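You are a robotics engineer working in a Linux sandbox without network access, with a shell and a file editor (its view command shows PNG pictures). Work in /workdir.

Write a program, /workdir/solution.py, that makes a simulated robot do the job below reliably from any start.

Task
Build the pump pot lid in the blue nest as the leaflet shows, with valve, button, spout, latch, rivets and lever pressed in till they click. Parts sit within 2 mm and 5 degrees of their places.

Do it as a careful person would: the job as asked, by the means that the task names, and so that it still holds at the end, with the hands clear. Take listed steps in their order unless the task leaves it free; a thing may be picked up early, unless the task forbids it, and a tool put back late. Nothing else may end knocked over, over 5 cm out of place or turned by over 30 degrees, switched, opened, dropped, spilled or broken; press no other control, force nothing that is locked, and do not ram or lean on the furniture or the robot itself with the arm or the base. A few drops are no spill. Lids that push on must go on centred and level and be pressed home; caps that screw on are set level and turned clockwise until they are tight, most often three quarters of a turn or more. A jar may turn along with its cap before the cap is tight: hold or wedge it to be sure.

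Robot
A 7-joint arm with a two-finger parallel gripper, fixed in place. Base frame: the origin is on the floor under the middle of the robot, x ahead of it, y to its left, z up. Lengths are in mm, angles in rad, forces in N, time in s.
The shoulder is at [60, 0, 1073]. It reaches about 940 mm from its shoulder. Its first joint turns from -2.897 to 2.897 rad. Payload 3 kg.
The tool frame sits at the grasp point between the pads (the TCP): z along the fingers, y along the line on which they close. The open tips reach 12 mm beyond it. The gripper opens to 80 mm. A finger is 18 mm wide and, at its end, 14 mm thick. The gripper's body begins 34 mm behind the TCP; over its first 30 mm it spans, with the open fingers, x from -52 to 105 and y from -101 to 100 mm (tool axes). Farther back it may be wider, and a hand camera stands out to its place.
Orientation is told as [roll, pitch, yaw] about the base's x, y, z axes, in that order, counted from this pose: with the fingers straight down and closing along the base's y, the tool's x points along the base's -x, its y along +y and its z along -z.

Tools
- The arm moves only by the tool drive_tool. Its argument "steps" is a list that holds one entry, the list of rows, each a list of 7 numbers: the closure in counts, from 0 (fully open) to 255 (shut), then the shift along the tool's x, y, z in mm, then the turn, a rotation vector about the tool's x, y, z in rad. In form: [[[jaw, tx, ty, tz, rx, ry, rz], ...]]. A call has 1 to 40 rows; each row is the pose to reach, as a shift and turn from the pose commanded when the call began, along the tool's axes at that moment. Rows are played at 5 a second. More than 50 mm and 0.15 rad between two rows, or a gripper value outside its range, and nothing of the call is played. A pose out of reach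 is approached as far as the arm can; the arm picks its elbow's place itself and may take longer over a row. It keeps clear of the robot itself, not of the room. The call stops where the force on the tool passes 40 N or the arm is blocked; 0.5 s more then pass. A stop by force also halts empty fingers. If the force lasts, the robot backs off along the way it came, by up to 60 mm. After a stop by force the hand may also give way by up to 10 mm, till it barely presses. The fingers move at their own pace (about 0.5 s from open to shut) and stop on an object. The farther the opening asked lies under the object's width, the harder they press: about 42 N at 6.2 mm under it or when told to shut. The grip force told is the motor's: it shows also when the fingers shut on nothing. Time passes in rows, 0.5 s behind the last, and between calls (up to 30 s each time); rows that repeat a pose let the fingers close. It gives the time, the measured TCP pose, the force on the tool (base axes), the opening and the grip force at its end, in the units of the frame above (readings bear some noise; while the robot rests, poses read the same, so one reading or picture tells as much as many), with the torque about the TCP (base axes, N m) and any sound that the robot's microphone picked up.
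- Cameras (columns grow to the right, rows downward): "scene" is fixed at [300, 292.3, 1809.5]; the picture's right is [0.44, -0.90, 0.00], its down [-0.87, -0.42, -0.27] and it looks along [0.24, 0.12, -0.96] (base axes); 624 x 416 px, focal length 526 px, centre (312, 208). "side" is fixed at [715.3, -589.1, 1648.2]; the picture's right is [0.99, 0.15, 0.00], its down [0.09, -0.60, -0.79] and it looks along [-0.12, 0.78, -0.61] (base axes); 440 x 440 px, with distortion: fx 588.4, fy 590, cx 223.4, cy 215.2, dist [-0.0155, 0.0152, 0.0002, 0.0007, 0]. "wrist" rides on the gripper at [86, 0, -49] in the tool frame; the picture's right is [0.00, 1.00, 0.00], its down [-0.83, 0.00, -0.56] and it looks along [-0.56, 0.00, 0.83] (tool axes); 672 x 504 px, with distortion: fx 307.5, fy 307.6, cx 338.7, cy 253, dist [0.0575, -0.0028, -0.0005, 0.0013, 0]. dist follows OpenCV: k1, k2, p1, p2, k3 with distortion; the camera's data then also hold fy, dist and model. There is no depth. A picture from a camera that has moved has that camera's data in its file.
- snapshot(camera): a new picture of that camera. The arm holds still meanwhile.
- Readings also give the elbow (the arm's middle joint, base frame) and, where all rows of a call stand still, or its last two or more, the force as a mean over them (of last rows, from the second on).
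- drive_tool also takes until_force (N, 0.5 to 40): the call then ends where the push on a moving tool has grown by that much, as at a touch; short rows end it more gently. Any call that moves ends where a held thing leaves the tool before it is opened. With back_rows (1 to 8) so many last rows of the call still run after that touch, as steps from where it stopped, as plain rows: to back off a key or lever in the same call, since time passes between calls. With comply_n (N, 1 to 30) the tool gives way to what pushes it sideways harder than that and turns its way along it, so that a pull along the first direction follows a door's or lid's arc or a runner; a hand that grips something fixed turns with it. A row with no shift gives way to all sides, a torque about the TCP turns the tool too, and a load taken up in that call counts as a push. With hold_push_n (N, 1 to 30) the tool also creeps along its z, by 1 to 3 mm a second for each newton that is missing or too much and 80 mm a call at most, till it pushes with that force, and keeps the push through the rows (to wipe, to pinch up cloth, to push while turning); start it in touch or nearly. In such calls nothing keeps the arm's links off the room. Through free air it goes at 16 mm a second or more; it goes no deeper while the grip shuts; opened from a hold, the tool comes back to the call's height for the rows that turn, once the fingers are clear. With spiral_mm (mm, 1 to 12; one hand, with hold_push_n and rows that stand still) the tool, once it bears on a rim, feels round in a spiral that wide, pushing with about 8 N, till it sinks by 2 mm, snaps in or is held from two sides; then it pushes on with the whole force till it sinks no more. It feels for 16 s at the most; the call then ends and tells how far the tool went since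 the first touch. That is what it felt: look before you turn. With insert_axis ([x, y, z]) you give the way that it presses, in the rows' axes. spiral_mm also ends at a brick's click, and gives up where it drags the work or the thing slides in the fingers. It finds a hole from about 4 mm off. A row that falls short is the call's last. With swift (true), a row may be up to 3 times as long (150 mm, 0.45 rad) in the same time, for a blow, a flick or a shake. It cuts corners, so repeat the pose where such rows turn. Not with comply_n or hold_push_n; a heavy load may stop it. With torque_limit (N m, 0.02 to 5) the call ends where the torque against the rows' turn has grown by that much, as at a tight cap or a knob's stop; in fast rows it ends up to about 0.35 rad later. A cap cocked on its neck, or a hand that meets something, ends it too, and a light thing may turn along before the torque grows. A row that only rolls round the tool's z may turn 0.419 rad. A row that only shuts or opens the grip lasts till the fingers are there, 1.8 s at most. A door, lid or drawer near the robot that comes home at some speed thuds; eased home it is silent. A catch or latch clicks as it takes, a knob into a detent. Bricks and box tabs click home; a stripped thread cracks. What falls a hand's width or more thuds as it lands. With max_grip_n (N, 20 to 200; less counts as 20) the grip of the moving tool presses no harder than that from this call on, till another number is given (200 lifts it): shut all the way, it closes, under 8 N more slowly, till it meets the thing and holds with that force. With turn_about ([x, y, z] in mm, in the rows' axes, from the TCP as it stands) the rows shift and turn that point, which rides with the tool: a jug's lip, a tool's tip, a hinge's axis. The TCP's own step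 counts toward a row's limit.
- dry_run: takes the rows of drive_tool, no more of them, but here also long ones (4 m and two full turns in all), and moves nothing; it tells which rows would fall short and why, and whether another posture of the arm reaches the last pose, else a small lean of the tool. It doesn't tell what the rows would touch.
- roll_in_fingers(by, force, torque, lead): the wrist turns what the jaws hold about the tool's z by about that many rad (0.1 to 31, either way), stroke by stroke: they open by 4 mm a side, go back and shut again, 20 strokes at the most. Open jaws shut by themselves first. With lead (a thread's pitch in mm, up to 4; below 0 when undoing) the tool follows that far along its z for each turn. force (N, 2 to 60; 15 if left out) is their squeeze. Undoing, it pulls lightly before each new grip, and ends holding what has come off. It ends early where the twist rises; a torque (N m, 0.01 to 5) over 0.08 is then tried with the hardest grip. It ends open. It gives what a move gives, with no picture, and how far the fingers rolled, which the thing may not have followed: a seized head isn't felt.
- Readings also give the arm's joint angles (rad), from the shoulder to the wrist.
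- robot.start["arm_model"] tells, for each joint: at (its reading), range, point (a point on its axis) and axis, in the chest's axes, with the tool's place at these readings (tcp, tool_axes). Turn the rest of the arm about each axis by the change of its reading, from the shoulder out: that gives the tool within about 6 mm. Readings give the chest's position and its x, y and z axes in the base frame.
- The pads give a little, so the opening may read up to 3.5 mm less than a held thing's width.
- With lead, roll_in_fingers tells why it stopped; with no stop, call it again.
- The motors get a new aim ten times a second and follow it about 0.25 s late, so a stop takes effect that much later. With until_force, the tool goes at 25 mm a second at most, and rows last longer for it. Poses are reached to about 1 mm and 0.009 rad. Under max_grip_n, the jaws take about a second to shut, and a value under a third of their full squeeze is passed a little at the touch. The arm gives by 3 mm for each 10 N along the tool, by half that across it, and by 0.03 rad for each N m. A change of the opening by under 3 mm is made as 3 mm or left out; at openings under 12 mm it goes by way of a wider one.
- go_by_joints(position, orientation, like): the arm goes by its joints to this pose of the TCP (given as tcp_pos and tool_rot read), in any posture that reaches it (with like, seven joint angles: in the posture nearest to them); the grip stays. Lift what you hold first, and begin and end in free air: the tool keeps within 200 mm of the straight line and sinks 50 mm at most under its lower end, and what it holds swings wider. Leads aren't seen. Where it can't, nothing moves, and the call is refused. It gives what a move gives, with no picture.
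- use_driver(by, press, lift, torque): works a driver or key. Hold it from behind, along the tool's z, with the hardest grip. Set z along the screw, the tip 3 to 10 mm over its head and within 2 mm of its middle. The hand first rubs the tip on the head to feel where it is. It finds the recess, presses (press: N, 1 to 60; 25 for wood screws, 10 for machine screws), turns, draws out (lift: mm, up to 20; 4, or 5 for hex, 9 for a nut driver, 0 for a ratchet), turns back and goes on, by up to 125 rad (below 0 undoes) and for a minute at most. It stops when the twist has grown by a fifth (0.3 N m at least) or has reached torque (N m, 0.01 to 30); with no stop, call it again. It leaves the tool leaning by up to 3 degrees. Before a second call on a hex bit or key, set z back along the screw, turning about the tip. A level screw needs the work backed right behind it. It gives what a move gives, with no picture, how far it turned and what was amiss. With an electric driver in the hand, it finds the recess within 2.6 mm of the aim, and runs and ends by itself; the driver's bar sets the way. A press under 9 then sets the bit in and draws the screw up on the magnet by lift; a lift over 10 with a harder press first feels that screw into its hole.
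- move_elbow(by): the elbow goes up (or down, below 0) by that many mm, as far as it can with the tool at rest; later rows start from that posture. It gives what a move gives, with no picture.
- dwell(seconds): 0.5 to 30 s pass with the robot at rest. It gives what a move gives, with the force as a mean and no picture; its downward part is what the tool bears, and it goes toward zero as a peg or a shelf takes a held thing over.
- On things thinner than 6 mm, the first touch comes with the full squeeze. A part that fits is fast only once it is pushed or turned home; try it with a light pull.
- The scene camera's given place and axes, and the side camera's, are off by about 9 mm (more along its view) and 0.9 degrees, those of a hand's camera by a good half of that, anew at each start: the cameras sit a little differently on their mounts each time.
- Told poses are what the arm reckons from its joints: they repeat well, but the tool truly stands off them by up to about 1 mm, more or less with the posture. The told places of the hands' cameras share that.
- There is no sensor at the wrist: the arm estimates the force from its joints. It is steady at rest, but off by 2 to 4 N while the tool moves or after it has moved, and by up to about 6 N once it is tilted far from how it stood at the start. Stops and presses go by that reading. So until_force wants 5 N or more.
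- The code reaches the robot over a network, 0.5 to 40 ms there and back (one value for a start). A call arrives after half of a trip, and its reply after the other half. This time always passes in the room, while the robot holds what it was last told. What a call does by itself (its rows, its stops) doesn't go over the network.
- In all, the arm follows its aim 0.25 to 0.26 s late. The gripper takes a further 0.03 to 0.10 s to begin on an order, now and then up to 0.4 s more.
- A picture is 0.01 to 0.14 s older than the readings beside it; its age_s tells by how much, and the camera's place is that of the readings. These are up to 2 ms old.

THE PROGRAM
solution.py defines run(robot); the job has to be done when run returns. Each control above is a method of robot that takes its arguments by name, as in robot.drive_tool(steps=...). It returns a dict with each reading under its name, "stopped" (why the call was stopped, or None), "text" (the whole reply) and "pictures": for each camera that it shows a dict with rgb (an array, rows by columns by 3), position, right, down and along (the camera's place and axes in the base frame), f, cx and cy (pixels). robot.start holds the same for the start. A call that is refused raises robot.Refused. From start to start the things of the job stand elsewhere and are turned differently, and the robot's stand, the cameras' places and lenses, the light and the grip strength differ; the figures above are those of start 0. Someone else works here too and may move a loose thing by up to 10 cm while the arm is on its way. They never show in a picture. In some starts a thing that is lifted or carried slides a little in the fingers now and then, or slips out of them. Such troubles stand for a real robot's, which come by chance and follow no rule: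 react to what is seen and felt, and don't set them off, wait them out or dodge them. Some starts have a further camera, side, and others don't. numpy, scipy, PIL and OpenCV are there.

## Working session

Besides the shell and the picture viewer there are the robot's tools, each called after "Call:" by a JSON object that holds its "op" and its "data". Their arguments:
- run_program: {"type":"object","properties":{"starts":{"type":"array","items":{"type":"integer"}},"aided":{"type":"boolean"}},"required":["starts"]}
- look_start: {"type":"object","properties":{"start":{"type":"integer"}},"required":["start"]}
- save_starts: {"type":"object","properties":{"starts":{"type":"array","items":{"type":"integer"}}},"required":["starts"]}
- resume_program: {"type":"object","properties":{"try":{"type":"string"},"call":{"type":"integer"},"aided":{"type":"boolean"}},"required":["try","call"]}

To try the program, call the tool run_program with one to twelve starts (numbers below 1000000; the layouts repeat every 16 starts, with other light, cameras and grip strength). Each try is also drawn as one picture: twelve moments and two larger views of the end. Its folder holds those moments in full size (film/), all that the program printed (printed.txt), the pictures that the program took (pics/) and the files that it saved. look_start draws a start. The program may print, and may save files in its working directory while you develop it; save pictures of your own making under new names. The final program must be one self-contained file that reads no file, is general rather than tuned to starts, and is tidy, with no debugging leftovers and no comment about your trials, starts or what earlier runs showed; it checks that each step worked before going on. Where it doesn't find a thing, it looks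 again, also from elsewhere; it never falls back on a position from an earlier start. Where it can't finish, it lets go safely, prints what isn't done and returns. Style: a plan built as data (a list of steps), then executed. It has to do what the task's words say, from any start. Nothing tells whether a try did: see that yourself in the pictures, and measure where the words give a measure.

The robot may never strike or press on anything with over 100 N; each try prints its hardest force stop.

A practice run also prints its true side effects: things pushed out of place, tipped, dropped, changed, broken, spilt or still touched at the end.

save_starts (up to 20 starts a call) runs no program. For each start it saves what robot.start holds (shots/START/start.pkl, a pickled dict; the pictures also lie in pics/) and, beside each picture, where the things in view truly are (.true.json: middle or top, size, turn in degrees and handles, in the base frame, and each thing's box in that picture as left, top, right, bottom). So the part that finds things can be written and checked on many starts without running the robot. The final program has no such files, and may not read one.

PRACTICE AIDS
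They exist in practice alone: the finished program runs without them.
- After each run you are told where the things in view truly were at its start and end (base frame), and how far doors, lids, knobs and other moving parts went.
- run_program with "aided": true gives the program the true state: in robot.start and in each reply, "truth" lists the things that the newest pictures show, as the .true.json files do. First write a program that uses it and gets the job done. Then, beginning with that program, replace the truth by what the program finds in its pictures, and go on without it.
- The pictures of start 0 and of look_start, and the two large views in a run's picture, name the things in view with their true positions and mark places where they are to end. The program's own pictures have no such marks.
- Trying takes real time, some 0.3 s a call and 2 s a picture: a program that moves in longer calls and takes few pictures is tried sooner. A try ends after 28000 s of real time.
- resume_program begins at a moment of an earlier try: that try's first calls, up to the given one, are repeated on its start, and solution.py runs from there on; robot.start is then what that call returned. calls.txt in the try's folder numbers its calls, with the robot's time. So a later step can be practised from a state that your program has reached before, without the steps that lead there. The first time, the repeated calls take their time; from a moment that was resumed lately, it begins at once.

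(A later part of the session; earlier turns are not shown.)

```bash
cd /workdir/dev; cat p70_plan.py
```

```text
# ---------------------------------------------------------------------------
# Choosing how to hold a part and where to set it down
# ---------------------------------------------------------------------------

JAW_GAP = 3.2
HAND_ROOM = 125
TOPPLE = 0.364
EASY, HARD = 2.0, 5.0
STROKE, STROKE_SIDES = np.arange(-40, 45, 2.0), np.arange(-6, 6.1, 1.0)
SHOVING_TIPS = ((0, 0), (30, 22), (30, -22), (76, 45), (76, -45))  # the opening, and where along y the tip then is
PAD_SPOTS = np.array([(x, 0.0, z) for x in np.arange(-9, 9.1, 1.5) for z in np.arange(-4, 17.1, 1.0)])


def patch(a, b, c=None):
    """Points on the line from a to b, or on the rectangle that c adds to it."""
    points = line_points(a, b, 6 if c is not None else 12)
    return points if c is None else np.vstack([points + step for step in line_points(a, c, 5) - a])


def across(diameter, z0, z1, surcharge=0.0, gap=JAW_GAP):
    return Y, diameter, patch((0, 0, z0), (0, 0, z1)), surcharge, gap


def end_to_end(z0, z1, half):
    z = (z0 + z1) / 2
    return Z, z1 - z0, patch((-half, -half, z), (half, -half, z), (-half, half, z)), 0.8


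def wall(degrees):
    out = polar(1, math.radians(degrees))
    return out, 3.0, patch(50.3 * out + 44 * Z, 50.3 * out + 57 * Z), 0.0, 5.5


# For each part: the closing direction, the width, where the pads may bear (halfway between them), a surcharge,
# and the gap that the open fingers leave on either side if it isn't the usual one.
GRIPS = {
    HOUSING: [wall(0), wall(120), wall(240)],
    VALVE: [across(18, 1, 11), across(9, -9.5, -4, 1.0), end_to_end(-10, 12.7, 2.5)],
    SPRING: [across(33, 16, 31)],
    BELLOWS: [across(56, 26, 39)],
    BUTTON: [across(50, 4, 18), end_to_end(-7, 21.7, 6)],
    COVER: [(polar(1, angle), 58.8, patch(14 * Z, 28 * Z), 0.0) for angle in np.arange(8) * math.pi / 8],
    RIVET: [across(13, 0.5, 8.2), across(6, -12.5, -8, 1.2, 2.25), end_to_end(-14.1, 10.1, 1.5),
            *((unit(Y + skew * Z), 15.3, patch((0, 0, 3), (0, 0, 5.5)), HARD)
              for skew in (-1.2, -0.8, -0.45, 0.45, 0.8, 1.2))],
    LEVER: [(Y, 29.7, patch((0, -7.35, 1.5), (0, -7.35, 10)), 0.0), (X, 15, patch((0, 0, 1), (0, 0, 12)), 0.3),
            (Z, 9.4, patch((-3, -21, 5.5), (3, -21, 5.5), (-3, -12, 5.5)), 0.8), end_to_end(-9, 13.9, 2.5),
            *((way, 30, patch(1.5 * Z - 7.5 * way, 10 * Z - 7.5 * way), 0.4)
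              for way in unit([(0.16, 1, 0), (-0.16, 1, 0)]))],
    LATCH: [(X, 24, patch((0, -0.5, 2.5), (0, 9, 2.5), (0, -0.5, 11)), 0.0),
            (Y, 13.7, patch((-8, 4.4, 2.5), (8, 4.4, 2.5), (-8, 4.4, 10.5)), 0.2),
            (X, 19.8, patch((0, -2, -24), (0, -2, -12), (0, 2, -24)), 0.8),
            (Z, 40, patch((-8, 0, -6.8), (8, 0, -6.8), (-8, 2.5, -6.8)), 0.9)],
    SPOUT: [(X, 22, patch((0, -1, 1), (0, 16, 1), (0, -1, 11)), 0.0),
            (Y, 33, patch((-5, 7.5, 1), (5, 7.5, 1), (-5, 7.5, 11)), 0.1),
            *((Z, 12, patch((5.5 * side, 1, 6), (5.5 * side, 15, 6), (10.5 * side, 1, 6)), 0.7) for side in (-1, 1)),
            *((Z, 12, patch((5 * side, -4.5, 6), (7.5 * side, -3.5, 6), (4 * side, -7, 6)), 1.0) for side in (-1, 1))],
}


class Hold:
    """One direction of the fingers on a part, with the spots of the pads that may bear on it."""

    def __init__(self, closing, approach, width, bearing_points, surcharge, gap=JAW_GAP):
        centre = bearing_points.mean(0)
        self.tool = pose(np.array([np.cross(closing, approach), closing, approach]).T, centre)
        self.width, self.opening = width, width + 2 * gap
        on_pad = apply(inverse(self.tool), bearing_points)[None] + PAD_SPOTS[:, None]
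        cover = (ramp(np.abs(on_pad[..., 0]), 9.0, 6.0) * ramp(np.abs(on_pad[..., 2] - 3.0), 8.8, 6.0)).mean(1)
        enough = cover > 0.003
        self.spots, cover = PAD_SPOTS[enough], cover[enough]
        self.costs = (surcharge + 2.0 * (1 - cover) ** 2 + 0.002 * ((self.spots - 3 * Z) ** 2).sum(1)
                      + (cover < 0.33) * (HARD - 1 + 1.5 * np.log(0.33 / cover)))
        self.least = self.costs.min(initial=np.inf)


def holds_for(grips):
    holds = []
    for closing, *details in grips:
        first = unit(np.cross(closing, Y if abs(closing[2]) > 0.9 else np.cross(closing, Z)))
        for angle in np.radians(np.arange(0, 360, 5)):
            holds += [Hold(side * closing, apply(turn(closing * angle), first), *details) for side in (-1, 1)]
    return holds


@functools.cache
def holds_of(part):
    return holds_for(GRIPS[part])


def clutches(part, where):
    """Grips of last resort, level across the part in any direction; it may turn between the fingers."""
    for closing in circle_points(1, 0, 24)[:12] @ where[:3, :3]:
        along = (part.skin - part.middle) @ closing
        centre = part.middle + closing * (along.min() + along.max()) / 2
        yield closing, np.ptp(along), patch(centre - 2 * where[2, :3], centre + 2 * where[2, :3]), HARD + 2


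def alike(part, where):
    """The poses that look the same as this one; a round part that lies gets its y level."""
    if not part.round:
        return [where]
    if abs(where[2, 2]) > 0.8:
        return [where @ turn(Z * angle) for angle in angles(18)]
    return [where @ turn(Z * bearing(-where[2, :2]))]


class Terrain:
    """Heights of everything on the bench, at 1 mm, widened by margins for the fingers and for the hand."""

    def __init__(self, bench, things):
        self.to_map = shift(-WORK_AREA[0][0], -WORK_AREA[1][0]) @ inverse(bench.jig.pose)
        heights = cv2.resize(bench.foreign, None, fx=CELL, fy=CELL)
        for thing in things:
            x, y, z = apply(self.to_map @ thing.pose, thing.part.crust).T
            cells = tuple(np.clip(np.rint(at), 0, size - 1).astype(int) for at, size in zip((y, x), heights.shape))
            np.maximum.at(heights, cells, z.astype(np.float32))
        self.tight, self.easy, self.wide = (cv2.dilate(heights, disc(margin * CELL)) for margin in (1, 3, 7))

    def clearance(self, heights, tool, points, spots=np.zeros((1, 3))):
        """How high the tool's points stay over the heights, with the tool set back by each of the spots."""
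        frame = self.to_map @ tool
        x, y, z = (np.float32(along)[None] - np.float32(back)[:, None]
                   for along, back in zip(apply(frame, points).T, frame[:3, :3] @ spots.T))
        return (z - cv2.remap(heights, x, y, cv2.INTER_NEAREST, borderMode=cv2.BORDER_REPLICATE)).min(1).astype(float)

    def hand_clearance(self, tool, opening):
        return min(self.clearance(self.wide, tool, points)[0] for points in (HAND_BODY, finger_points(opening)))


@dataclasses.dataclass(eq=False)
class Berth:
    """A place for a part, on a fixture or on the bare bench; entry, slack and tips are as for a step of the plan."""
    pose: np.ndarray
    base: Thing = None
    entry: float = 0.0
    slack: float = 0.0
    tips: bool = False


@dataclasses.dataclass
class Move:
    cost: float
    hold: Hold
    tool: np.ndarray
    source: np.ndarray
    berth: Berth
    target: np.ndarray
    short: float


class Planner:
    """Plans the next move of one thing."""

    def __init__(self, bench, arm, thing, to_come=(), without=()):
        self.bench, self.arm, self.thing, self.part = bench, arm, thing, thing.part
        self.others = [other for other in (*bench.things, *to_come) if other not in (thing, *without)]
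        self.terrain = Terrain(bench, self.others)
        self.memory = {}

    def last_resorts(self):
        return holds_for(clutches(self.part, alike(self.part, self.thing.pose)[0])) if self.part.peg else []

    def margin(self, tool):
        """How easily the arm comes down to this pose (rad); 0 if its wrist would meet something there."""
        margin, joints, wrist = self.arm.model.posture(tool)
        under_wrist = (wrist[:, None] + circle_points(45, -58)).reshape(-1, 3)
        if margin < 0.1 or self.terrain.clearance(self.terrain.wide, np.eye(4), under_wrist)[0] < 10:
            return 0.0
        return min(margin, self.arm.model.solve(raised(tool, 120), joints).margin + 0.05)

    def end_costs(self, hold, where, slack):
        """For each spot of the hold, what it costs to have the part in the fingers there, and how short it stays."""
        key = (hold, where.tobytes(), slack)
        if key not in self.memory:
            self.memory[key] = self._end_costs(hold, where @ hold.tool, slack)
        return self.memory[key]

    def _end_costs(self, hold, tool, slack):
        terrain, never = self.terrain, (np.full(len(hold.spots), np.inf), np.zeros(len(hold.spots)))
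        fingers = np.vstack([finger_points(hold.opening), finger_points(hold.width)])
        tips = terrain.clearance(terrain.tight, tool, fingers, hold.spots)
        usual = hold.spots[np.argmin(hold.costs + 20 * (tips + slack < 0.0) + (tips + slack < 1.0))]
        hand, close = (terrain.clearance(heights, tool, HAND_BODY, usual[None]) - (hold.spots - usual) @ tool[2, :3]
                       for heights in (terrain.wide, terrain.easy))
        short = np.clip(np.maximum(1.8 - tips, 8.0 - hand), 0.0, slack)
        tips, hand = tips + short, hand + short
        free = (tips >= 0.0) & (close + short >= 1.0)
        if not free.any():
            return never
        tool = tool @ shift(-usual)
        margin = self.margin(tool)
        if margin < 0.1:
            return never
        roomy = terrain.clearance(terrain.easy, tool, fingers, hold.spots) + short >= 0.5
        failures = sum(norm(tool[:3, 3] - other[:3, 3]) < 15 and tool[:3, 2] @ other[:3, 2] > 0.97
                       and abs(tool[:3, 1] @ other[:3, 1]) > 0.94 for other in self.bench.mishaps)
        tightness = 0.5 * ~roomy + 0.4 * ramp(tips, 1.8, 1.0) + 1.0 * (tips < 1.0) + 0.5 * ramp(hand, 12.0, 4.0)
        strain = 1.5 * ramp(margin, 0.5, 0.1) ** 2 + 0.03 * abs(self.arm.model.split(tool)[1] - self.arm.yaw)
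        costs = 0.8 * failures + 0.06 * short + tightness + strain + 4.0 * (hand < 4.0)
        return np.where(free, costs, np.inf), short

    def has_room(self, hold, spot, where):
        """Whether the open fingers can come down on the part, and shut on it, without meeting it elsewhere."""
        tool = hold.tool @ shift(-hold.spots[spot])
        points = apply(inverse(tool), self.part.skin)
        if points[:, 2].min() < -30 or finger_shape(hold.width).distance(points).min() < -0.8:
            return False
        passing = (points - np.array([0, 5, 10, 16, 24])[:, None, None] * (where @ tool)[2, :3]).reshape(-1, 3)
        passing = passing[np.abs(passing[:, 1]) > hold.opening / 2 - 1.2]
        return (finger_shape(hold.opening).distance(passing) > 1.0).all()

    def move_between(self, source, berths, limit=HARD):
        """The best single move from the source pose to one of the berths that costs less than the limit, or None."""
        sources = [(None, where) for where in alike(self.part, source)]
        targets = [(berth, where) for berth in berths for where in alike(self.part, berth.pose)]
        holds, options = holds_of(self.part), []
        if limit > HARD + 2 and all(berth.base is None for berth in berths):
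            holds = holds + self.last_resorts
        for hold in (hold for hold in holds if hold.least < limit):
            ends = [[(berth, where) for berth, where in poses
                     if where[2, :3] @ hold.tool[:3, 2] < -0.42 and abs(where[2, :3] @ hold.tool[:3, 1]) < 0.55]
                    for poses in (sources, targets)]
            if all(ends):
                leans = [min(1 + where[2, :3] @ hold.tool[:3, 2] + 2 * (where[2, :3] @ hold.tool[:3, 1]) ** 2
                             for _, where in end) for end in ends]
                options.append((3.0 * sum(leans), hold, *ends))
        best = None
        for lean_cost, hold, starts, stops in sorted(options, key=lambda option: option[0] + option[1].least):
            if lean_cost + hold.least > limit - 0.1:
                break
            taking = np.array([self.end_costs(hold, where, 0.0)[0] for _, where in starts])
            if (lean_cost + hold.costs + taking).min() >= limit:
                continue
            giving, short = np.stack([self.end_costs(hold, where, berth.slack) for berth, where in stops], 1)
            total = lean_cost + hold.costs + taking.min(0) + giving.min(0)
            for spot in np.argsort(total)[:np.count_nonzero(total < limit)]:
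                if self.has_room(hold, spot, starts[0][1]):
                    limit, start, stop = total[spot], taking[:, spot].argmin(), giving[:, spot].argmin()
                    best = Move(limit, hold, hold.tool @ shift(-hold.spots[spot]), starts[start][1], *stops[stop],
                                short[stop, spot])
                    break
        return best

    def free_places(self, shunned):
        """Bare places, away from the bench's edges, the jig and the shunned things; the handiest first."""
        bench = self.bench
        heights = cv2.resize(self.terrain.tight, bench.room.shape[::-1])
        room = np.minimum(bench.room, depth_in(heights < 2))
        from_nest = np.linalg.norm(bench.grid - bench.jig.pose[:3, 3], axis=-1)
        bother = 0.25 * np.abs(bench.distance - 560) + 0.03 * np.linalg.norm(bench.grid - self.thing.middle, axis=-1)
        merit = 200 + np.minimum(room - self.part.radius, 90) + np.minimum(bench.inland, 140) - bother
        merit[(room < self.part.radius + 22) | (from_nest < NEST_ROOM + 10) | (bench.distance > 760)] = 0
        for other in shunned:
            apart = np.linalg.norm((bench.grid - other.middle)[..., :2], axis=-1)
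            merit[apart < self.part.radius + other.part.radius + HAND_ROOM + 5] = 0
        return [bench.grid[cell] for cell in peaks(merit, 70 / CELL, 0, 4)]

    def move_aside(self, goals=(), onward_limit=HARD, limit=HARD, shunned=()):
        """A move to a bare place from which one of the goals, if any are given, can be reached.

        A peg that is to lie on another side is let go a little before it does, as the hand can't lean that far.
        """
        part, up = self.part, self.thing.pose[2, :3]
        best, least = None, np.inf
        rests = sorted(part.rests, key=lambda rest: -rest[2, :3] @ up)
        for place, rest in itertools.product(self.free_places(shunned), rests):
            laid, slack = rest, 1.5
            if rest is not rests[0] and part.peg:
                laid, slack = part.laid(rest @ align(unit(rest[2, :3] + TOPPLE * up), rest[2, :3])), 8.0
            for yaw in [0.0] if part.round and abs(rest[2, 2]) > 0.9 else angles(12):
                berth = Berth(level(*place, yaw) @ laid, slack=slack)
                move = self.move_between(self.thing.pose, [berth], min(limit, least))
                onward = move and goals and self.move_between(level(*place, yaw) @ rest, goals,
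                                                              min(onward_limit, least - move.cost))
                if onward or move and not goals:
                    best, least = move, move.cost + (onward.cost if onward else 0.0)
            if best is not None:
                break
        return best

    def best_move(self, seats, sockets, limit):
        """Straight to a seat if that is easy; else by way of the rack or of a bare place. None if there is no way."""
        where, goals = self.thing.pose, seats + sockets
        cramped = min(map(self.thing.gap_to, self.others)) < 40
        far_out = norm((where[:3, 3] - self.bench.shoulder)[:2]) > 770
        move = (self.move_between(where, seats, EASY) or self.move_between(where, sockets)
                or self.move_between(where, seats) or self.move_aside(goals, HARD - 0.6, limit)
                or self.move_between(where, goals, HARD + 0.8) or self.move_aside(goals, HARD + 0.3, limit))
        if move is None and (cramped or far_out):
            move = self.move_aside(limit=limit)
        if move is None and limit > HARD:
            move = self.move_between(where, goals, limit) or self.move_aside(goals, limit - 1, limit)
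        return move

    def strokes(self, tool, opening, own):
        """The level strokes of the fingers through this pose that begin beside the thing and meet nothing else.

        Each comes as its first and last pose and how far it passes beside the given one.
        """
        terrain, fingers = self.terrain, finger_points(opening)
        for way, aside in itertools.product(circle_points(1, 0, 4), STROKE_SIDES):
            way = apply(turn(Z * bearing(tool[:3, 1])), way)
            offsets = STROKE[:, None] * way + aside * np.cross(Z, way)
            spots = -offsets @ tool[:3, :3]
            first = np.argmax(own.clearance(own.easy, tool, fingers, spots) < 1) - 1
            free = terrain.clearance(terrain.tight, tool, fingers, spots[first:]) > 0.5
            if first >= 0 and free[:5].all():
                free &= terrain.clearance(terrain.easy, tool, HAND_BODY, spots[first:]) > 1
                last = first + np.argmin(np.append(free, False)) - 1
                if last > first + 3:
                    yield shift(offsets[first]) @ tool, shift(offsets[last]) @ tool, abs(aside)

    def best_shove(self):
        """The stroke of a fingertip that would sweep the thing farthest into the open, and the opening; or None."""
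        bench, terrain, own = self.bench, self.terrain, Terrain(self.bench, [self.thing])
        centre, floor = self.thing.skin.mean(0), self.thing.skin[:, 2].min()
        room = np.minimum(depth_in(cv2.resize(terrain.tight, bench.room.shape[::-1]) < floor - bench.top + 4), 35)
        room[bench.inland < 50] = 0
        best, most = None, 4.0
        for yaw, lean, (opening, tip) in itertools.product(angles(24), (0.0, 0.5, -0.5, 0.7, 0.9, -0.9), SHOVING_TIPS):
            tool = tool_pose((0, 0, 0), bearing(bench.jig.pose[:3, 0]) + yaw, lean)
            x, y, _ = centre - apply(tool, (0, tip, TIP))
            tool = shift(x, y, floor + 3 - apply(tool, finger_points(opening))[:, 2].min()) @ tool
            if best and abs(lean) > 0.6 or self.arm.model.posture(tool).margin < 0.25:
                continue
            for first, last, aside in self.strokes(tool, opening, own):
                ahead = room[bench.cells(line_points(centre, centre + 0.8 * (last - first)[:3, 3], 20))]
                gain = ahead[np.argmax(np.append(ahead[2:] < 3, True))] - ahead[0]
                failures = sum(norm((last - other)[:3, 3]) < 20 for other in bench.mishaps)
                merit = (gain - 0.6 * aside - 4 * abs(lean)) * 0.4 ** failures
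                if merit > most and min(self.margin(first), self.margin(last)) > 0.15:
                    best, most = (first, last, opening), merit
        return best
```

```bash
cd /workdir/dev; cat p80_scout.py
```

```text
# ---------------------------------------------------------------------------
# Going about over the bench and looking at it
# ---------------------------------------------------------------------------

CAMERA = shift(86, 0, -49) @ turn(Y * -math.radians(34)) @ turn(Z * math.pi / 2)
BENCH_HEIGHT = 750.0
HEADROOM = 20.0
LEG = 50.0
HOLLOWS = {JIG: 80, HOUSING: 65, COVER: 40, BELLOWS: 30}

# Place in the jig's frame, distance, the tool's yaw from the arm's heading, and its lean.
NEST_VIEWS = [((0, -20, 15), 230, yaw, lean) for yaw, lean in ((-1.5, 0.55), (0.0, 0.0), (1.5, 0.0), (3.0, 0.6))]
BENCH_VIEWS = [((-200, -10, 0), 340, 3.0, 0.6), ((220, -10, 0), 340, 3.0, 0.6),
               ((250, -40, 0), 340, 0.0, 0.5), ((-280, -20, 0), 340, 0.0, 0.5)]


def find_jig(view):
    """The jig's pose from a fixed camera's picture, or None."""
    blue = cv2.GaussianBlur(colour_share(view.rgb, "blue"), (0, 0), 1) > 0.5
    _, _, sizes, centres = cv2.connectedComponentsWithStats(blue.astype(np.uint8))
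    best, most = None, 0.6
    for size, place in zip(sizes[1:, 4], view.on_level(centres, BENCH_HEIGHT + NEST_TOP)[1:]):
        if 1500 < size * (norm(place - view.eye) / view.focal[0]) ** 2 < 9000:
            guesses = [level(*place[:2], BENCH_HEIGHT, yaw) for yaw in angles(72)]
            for _, guess in match(view, JIG, guesses, 20, keep=2):
                where = fit([view], JIG, guess, (20, 20, 1, 0.002, 0.002, 0.2), reaches=(3, 2, 2))
                score = agreement([view], JIG, where)
                if score > most:
                    best, most = level(*where[:3, 3], bearing(where[:3, 0])), score
    return best


SHOTS, INJECT, DROPPED, RNG = [0], 0.4, set(), np.random.default_rng()  #dbg
def say(*a):  #dbg
    print(*[(("[" + " ".join(f"{k:.1f}" if abs(k) > .15 else f"{k:.2f}".replace("0.", ".") for k in x) + "]") if isinstance(x, np.ndarray) else f"{x:.2f}" if isinstance(x, float) else x) for x in a], file=open("say.txt", "a"))  #dbg
def keep(view, tag, items):  #dbg
    pickle.dump(dict(picture=view.picture, pose=view.pose, tool=view.tool, opening=view.opening, items=[(p.name, w) for p, w in items]), open(f"v{view.number:03d}{tag}.pkl", "wb"))  #dbg
import pickle  #dbg
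np.set_printoptions(suppress=True, linewidth=200)  #dbg
class Scout:
    """Moves the hand through free air and keeps the knowledge of the bench up to date."""

    def __init__(self, robot):
        self.robot, self.arm = robot, Arm(robot)
        self.mount, self.bench, self.views = np.eye(4), None, []
        self.load, self.held, self.width = None, None, 0.0

    def holding(self):
        return not self.arm.emptied and self.arm.opening > max(0.5 * self.width, self.width - 6)

    def snap(self):
        self.arm.rest()
        reply = self.robot.snapshot(camera="wrist")
        picture = reply["pictures"]["wrist"]
        self.truth = reply.get("truth", [])  #dbg
        view = View(picture, self.mount)
        view.tool = view.told @ inverse(CAMERA)
        view.fingers = [(finger_shape(round(self.arm.opening)), view.tool)]
        self.arm.learn(view.tool)
        view.picture, view.opening, view.number = picture, self.arm.opening, SHOTS[0]; SHOTS[0] += 1  #dbg
        return view

    def safe_route(self, goal, like, lack):
        """Stops for a load on a bow to the goal, chosen so that it would do least harm if it slipped out anywhere."""
        arm, bench = self.arm, self.bench
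        a, b, turning = arm.at[:3, 3], goal[:3, 3], np.abs(like - arm.joints).max()
        low, load = min(a[2], b[2]), apply(self.held, self.load.part.skin)
        reaches = [norm((end - bench.shoulder)[:2]) for end in (a, b)]

        def bow(aside):
            bend = (a + b) / 2 + aside
            count = math.ceil(max((norm(bend - a) + norm(b - bend)) / LEG, turning / 0.33, 1))
            places = {s: (1 - s) ** 2 * a + 2 * s * (1 - s) * bend + s * s * b for s in np.arange(1, count) / count}
            return [pose((arm.at if s < 0.5 else goal)[:3, :3], (x, y, low)) for s, (x, y, _) in places.items()]

        def risk(stop):
            place, fall = stop[:3, 3], apply(stop, load)[:, 2].min() + max(0.0, lack(stop)) - bench.top
            over_edge = math.exp(-(bench.inland[bench.cells(place)] / (30 + 0.8 * fall)) ** 2)
            into_hollow = sum(0.2 * math.exp(-(norm((place - thing.middle)[:2]) / HOLLOWS[thing.part]) ** 2)
                              for thing in bench.things if thing.part in HOLLOWS)
            awkward = not min(*reaches, 420) - 15 < norm((place - bench.shoulder)[:2]) < max(*reaches, 740) + 15
            return over_edge + into_hollow + awkward + 0.004 + 0.0004 * fall

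        bows = [bow(aside) for size in (0, 60, 130, 220, 320) for aside in circle_points(size, 0, 12 if size else 1)]
        return min(bows, key=lambda stops: sum(map(risk, stops))) if norm((b - a)[:2]) > LEG or turning > 0.3 else []

    def lay_way(self, goal, opening, headroom, like):
        """Stops up to over the goal, as low as the things on the way allow, and the legs between them by the joints."""
        arm, terrain = self.arm, Terrain(self.bench, self.bench.things)
        outline = np.vstack([HAND_BODY, finger_points(round(arm.opening)), finger_points(round(opening or arm.opening)),
                             *([apply(self.held, self.load.part.skin)] if self.load else [])])

        def lack(where):
            return headroom - terrain.clearance(terrain.wide, where, outline)[0]

        def height_for(way):
            low = min(way[0][2, 3], way[-1][2, 3])
            needs = [max(low, where[2, 3]) + short for where, short in zip(way, map(lack, way)) if short > 2]
            return max(needs, default=0)

        stops = [arm.at, *(self.safe_route(goal, like, lack) if self.load and like is not None else []), goal]
        for _ in range(12):
            legs = [] if like is None else arm.legs_through(stops, like)
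            ways = [[arm.model.forward(joints)[0] for joints in leg] for leg in legs]
            stops = [stops[0], *(way[0] for way in ways[1:]), stops[-1]]
            heights = [height_for(way) for way in ways or [[stops[0], *arm.between(*stops, 12.0, 0.08)]]]
            if not any(heights):
                break
            stops = [raised(stop, max(0.0, height - stop[2, 3]))
                     for stop, height in zip(stops, np.maximum([0, *heights], [*heights, 0]))]
        return stops, legs

    def cross(self, goal, opening, headroom, like):
        """Goes across to over the goal, by the joints if given a posture; it backs away from anything that it meets."""
        arm, step = self.arm, 15.0 if self.load else 45.0
        stops, legs = self.lay_way(goal, opening, headroom, like)
        self.load and len(stops) > 2 and say(" route", [(int(self.bench.inland[self.bench.cells(s[:3, 3])]), round(apply(s @ self.held, self.load.part.skin)[:, 2].min() - self.bench.top)) for s in stops])  #dbg
        if stops[0][2, 3] > arm.at[2, 3] + 3 and not arm.rise(stops[0][2, 3] - arm.at[2, 3], step=step) and self.load:
            return False
        if opening is not None and arm.counts(opening) != arm.jaw:
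            arm.set_jaws(opening)
        for last, stop, leg in zip(stops, stops[1:], legs or [None]):
            if self.load and self.drop_at is not None:  #dbg
                self.drop_at -= 1 / (len(stops) - 1)  #dbg
                if self.drop_at < 0: self.inject(shift(30 * unit((stop - last)[:3, 3])) @ arm.aim); return False  #dbg
            arrived = arm.sweep(leg, stop) if legs else arm.move(stop, step)
            if arm.knocked:
                self.bench.beware(arm.at[:3, 3])
                if legs:
                    arm.sweep([arm.joints, leg[0]], last)
                else:
                    arm.move(last, step)
            if not arrived or self.load and not self.holding():
                return False
        return True

    def travel(self, tool, above=0.0, opening=None):
        """Goes to a height above the pose, in a posture from which the tool can come straight down to it."""
        arm, goal = self.arm, raised(tool, above)
        like, arrived = arm.model.posture(tool).joints, False
        for way in ((HEADROOM, like), (HEADROOM + 60, like), (HEADROOM, None)):
            with contextlib.suppress(self.robot.Refused):
                arrived = self.cross(goal, opening, *way)
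                break
            say("REFUSED", way[0], arm.at[:3, 3], goal[:3, 3], like)  #dbg
        if not arrived or arm.aim[2, 3] > goal[2, 3] + 2 and not arm.move(goal, until_force=12):
            slipped = self.load and not self.holding()
            raise Trouble(f"the {self.load.part.name} slipped out" if slipped else "the hand was held up on its way")

    def viewpoint(self, place, distance, yaw, lean):
        """A tool pose near this yaw and lean from which the camera has the place in its middle."""
        terrain = Terrain(self.bench, self.bench.things)
        heading = bearing(place - self.arm.model.shoulder)
        yaws, leans = heading + np.arange(-1.8, 3.4, 0.3), (0.6, 0.45, 0.3, 0.15, 0.0, -0.15)
        choices = itertools.product(yaws, leans, (0, 25, 50, 90))
        for *turns, farther in sorted(choices, key=lambda c: abs(c[0] - yaw) + 3 * abs(c[1] - lean) + c[2] / 40):
            tool = tool_pose((0, 0, 0), *turns)
            tool = shift(place - apply(tool @ CAMERA, Z * (distance + farther))) @ tool
            is_clear = terrain.hand_clearance(tool, round(self.arm.opening)) > HEADROOM
            if is_clear and self.arm.model.posture(tool).margin > 0.25:
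                return tool
        raise Trouble("there is no place to look from")

    def look(self, place, distance, lean, yaw=None, opening=None):
        self.travel(self.viewpoint(place, distance, self.arm.yaw if yaw is None else yaw, lean), opening=opening)
        return self.snap()

    def tour(self, stations):
        views = []
        for spot, distance, yaw, lean in stations:
            place = apply(self.bench.jig.pose, spot)
            heading = bearing(place - self.arm.model.shoulder)
            with contextlib.suppress(Trouble):
                views.append(self.look(place, distance, lean, heading + yaw, FULL_OPENING))
        return views

    def locate_jig(self):
        """Finds the jig with the fixed camera, swinging the arm aside if it is in the way."""
        picture, home = self.robot.start["pictures"]["scene"], self.arm.at
        for swing in (-0.7, 0.7, None):
            jig = find_jig(View(picture))
            if jig is not None:
                self.bench = Bench(jig, self.arm.model.shoulder)
                return
            if swing is not None:
                self.arm.move(shift(self.arm.model.shoulder) @ turn(Z * swing) @ shift(-self.arm.model.shoulder) @ home)
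                picture = self.robot.snapshot(camera="scene")["pictures"]["scene"]
        raise Trouble("the jig isn't to be seen")

    def refine_mount(self, views, reaches):
        """Fits the camera's mount and the fixtures' places together."""
        fixtures = self.bench.fixtures

        def unpack(state):
            poses = [nudge(thing.pose, np.r_[x, y, state[6], 0, 0, yaw])
                     for thing, (x, y, yaw) in zip(fixtures, state[7:].reshape(-1, 3))]
            return self.mount @ nudge(np.eye(4), state[:6]), poses

        def sights(state):
            mount, poses = unpack(state)
            return [(view, view.told @ mount, thing.part.shape, where, view.fingers)
                    for view in views for thing, where in zip(fixtures, poses)]

        spread = [6, 6, 6, 0.01, 0.01, 0.01, 10] + [10, 10, 0.05] * len(fixtures)
        self.mount, poses = unpack(adjust(sights, spread, reaches))
        for thing, where in zip(fixtures, poses):
            thing.pose = where
        for view in views:
            view.pose = view.told @ self.mount
        self.bench.lay_grid()

    def calibrate(self):
        """Learns how the camera truly sits on the hand, from pictures of the jig taken all round it."""
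        views, jig = self.tour(NEST_VIEWS), self.bench.jig
        slopes, places = [np.c_[np.zeros((3, 3)), 0.1 * np.eye(3)]], [np.zeros(3)]
        for view in views:
            for _, guess in match(view, JIG, [jig.pose], 35, keep=1):
                seen = fit([view], JIG, guess, (10, 10, 10, 0.01, 0.01, 0.05), reaches=(6, 4, 2, 2))
                slopes.append(np.c_[np.eye(3), -view.told[:3, :3]])
                places.append(seen[:3, 3])
        if len(places) < 4:
            raise Trouble("the jig isn't where the fixed camera showed it")
        solution = np.linalg.lstsq(np.vstack(slopes), np.concatenate(places), rcond=None)[0]
        self.mount, jig.pose = shift(solution[3:]), level(*solution[:3], bearing(seen[:3, 0]))
        self.refine_mount(views, (5, 3, 2))
        if agreement(views, JIG, jig.pose) < LIKELY:
            raise Trouble("the pictures of the jig don't agree")
        self.views = views

    def survey(self, parts):
        """Finds the rack and these parts."""
        bench = self.bench
        self.views += self.tour(BENCH_VIEWS)
        bench.chart(self.views)
        for rack in bench.find(self.views, RACK)[:1]:
            bench.rack, rack.pose = rack, level(*rack.pose[:2, 3], bench.top, bearing(rack.pose[:3, 0]))
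            bench.fixtures.append(rack)
            with contextlib.suppress(Trouble):
                self.views.append(self.look(rack.middle, 200, 0.3))
        self.refine_mount(self.views, (4, 3, 2, 2))
        for part in sorted(parts, key=SEARCH_ORDER.index):
            sights = bench.find(self.views, part)
            bench.parts += (self.confirm(sights) if sights and sights[0].score < CLEAR else sights)[:1]
        bench.chart(self.views)
        for view in self.views: keep(view, "survey", [])  #dbg
        self.dump("survey")  #dbg
        say("mount", self.mount[:3, 3], "top", bench.top, " ".join(f"{t.part.name[:3]}{t.score:.2f}" for t in bench.things))  #dbg

    def inject(self, toward):  #dbg
        arm, self.drop_at = self.arm, None  #dbg
        arm.play([(arm.aim + toward) / 2]); arm.jaw = arm.counts(arm.opening + 7); arm.play([toward]); arm.emptied = True  #dbg
        say("INJECT", self.load.part.name, apply(inverse(self.bench.jig.pose) @ arm.at @ self.held, self.load.part.middle))  #dbg
    def dump(self, tag):  #dbg
        b = self.bench  #dbg
        pickle.dump(dict(jig=b.jig.pose, room=b.room, inland=b.inland, foreign=b.foreign, area=b.area, mount=self.mount, at=self.arm.at, start={k: v for k, v in self.robot.start.items() if k != "pictures"}, fixtures=[(t.part.name, t.pose) for t in b.fixtures], parts=[(t.part.name, t.pose) for t in b.parts]), open(f"state_{tag}.pkl", "wb"))  #dbg
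    def err(self, part, where):  #dbg
        m = apply(where, part.middle)  #dbg
        return min((m - t["centre"] for t in self.truth if t["name"].endswith(part.name)), key=norm, default=np.zeros(0)).round(1)  #dbg
    def inspect(self, thing, roam=True):
        """The thing as two close pictures show it there, or, with roam, elsewhere in them; None if they don't."""
        bench, part, others = self.bench, thing.part, self.bench.solids()
        try:
            views = [self.look(thing.middle, 150 + part.radius, lean) for lean in (0.6, 0.0)]
        except Trouble:
            bench.mirages.append(thing)
            return None
        seen = [bench.settle(views, part, thing.pose, others)]
        if seen[0].score < SURE:
            seen += filter(None, [bench.examine(views, part, thing.middle, 0.5 * part.radius + 5, others)])
        if seen[-1].score < SURE:
            seen += bench.find(views, part)[:2]
        say("inspect", part.name, views[0].number, [(round(float(t.score), 2), round(norm(t.middle - thing.middle))) for t in seen], "err", self.err(part, max(seen, key=lambda t: t.score).pose))  #dbg
        for view in views: keep(view, "inspect", [(part, max(seen, key=lambda t: t.score).pose)])  #dbg
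        seen = [sight for sight in seen if sight.score > PLAIN and not bench.overlaps(sight)]
        for sight in sorted(seen, key=lambda sight: -sight.score):
            if norm(sight.middle - thing.middle) < 40:
                bench.polish(sight)
                bench.foreign[bench.footprint(sight, 12) > 0] = 0
                return sight
            confirmed = roam and self.inspect(sight, roam=False)
            if confirmed:
                return confirmed
        if not roam:
            bench.mirages.append(thing)
        return None

    def confirm(self, sights):
        """What close looks make of the first few sights, the best first."""
        found = []
        for sight in sights[:3]:
            say("confirm", sight.part.name, sight.score)  #dbg
            if all(thing.score < CLEAR for thing in found):
                found += filter(None, [self.inspect(sight, roam=False)])
        return sorted(found, key=lambda thing: -thing.score)

    def search(self, part, near):
        """Looks for the part round a place, and then all over the bench; a faint sight counts if there is no better."""
        bench, found = self.bench, []
        around = [(apply(inverse(bench.jig.pose), near), 280, yaw, 0.45) for yaw in (0.0, 1.5)]
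        for stations in (around, BENCH_VIEWS, NEST_VIEWS):
            if all(thing.score < CLEAR for thing in found):
                views = self.tour(stations)
                for view in views: keep(view, "search", [])  #dbg
                found += self.confirm(bench.find(views, part)) if views else []
        if not found:
            raise Trouble(f"the {part.name} isn't to be found")
        return max(found, key=lambda thing: thing.score)

    def measure(self, thing):
        """Finds the thing afresh, wherever it has got to."""
        self.bench.parts.remove(thing)
        try:
            seen = self.inspect(thing) or self.search(thing.part, thing.middle)
            thing.pose, thing.views = seen.pose, seen.views
        finally:
            self.bench.parts.append(thing)

    def check(self, things):
        for thing in list(things):
            say("CHECK", thing.part.name)  #dbg
            with contextlib.suppress(Trouble):
                self.measure(thing)

    def locate(self, thing):
        """Measures the thing, and then those near it that its pictures don't show where they were."""
        self.measure(thing)
        self.check(other for other in self.bench.parts if other is not thing and self.bench.is_gone(thing.views, other))
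```

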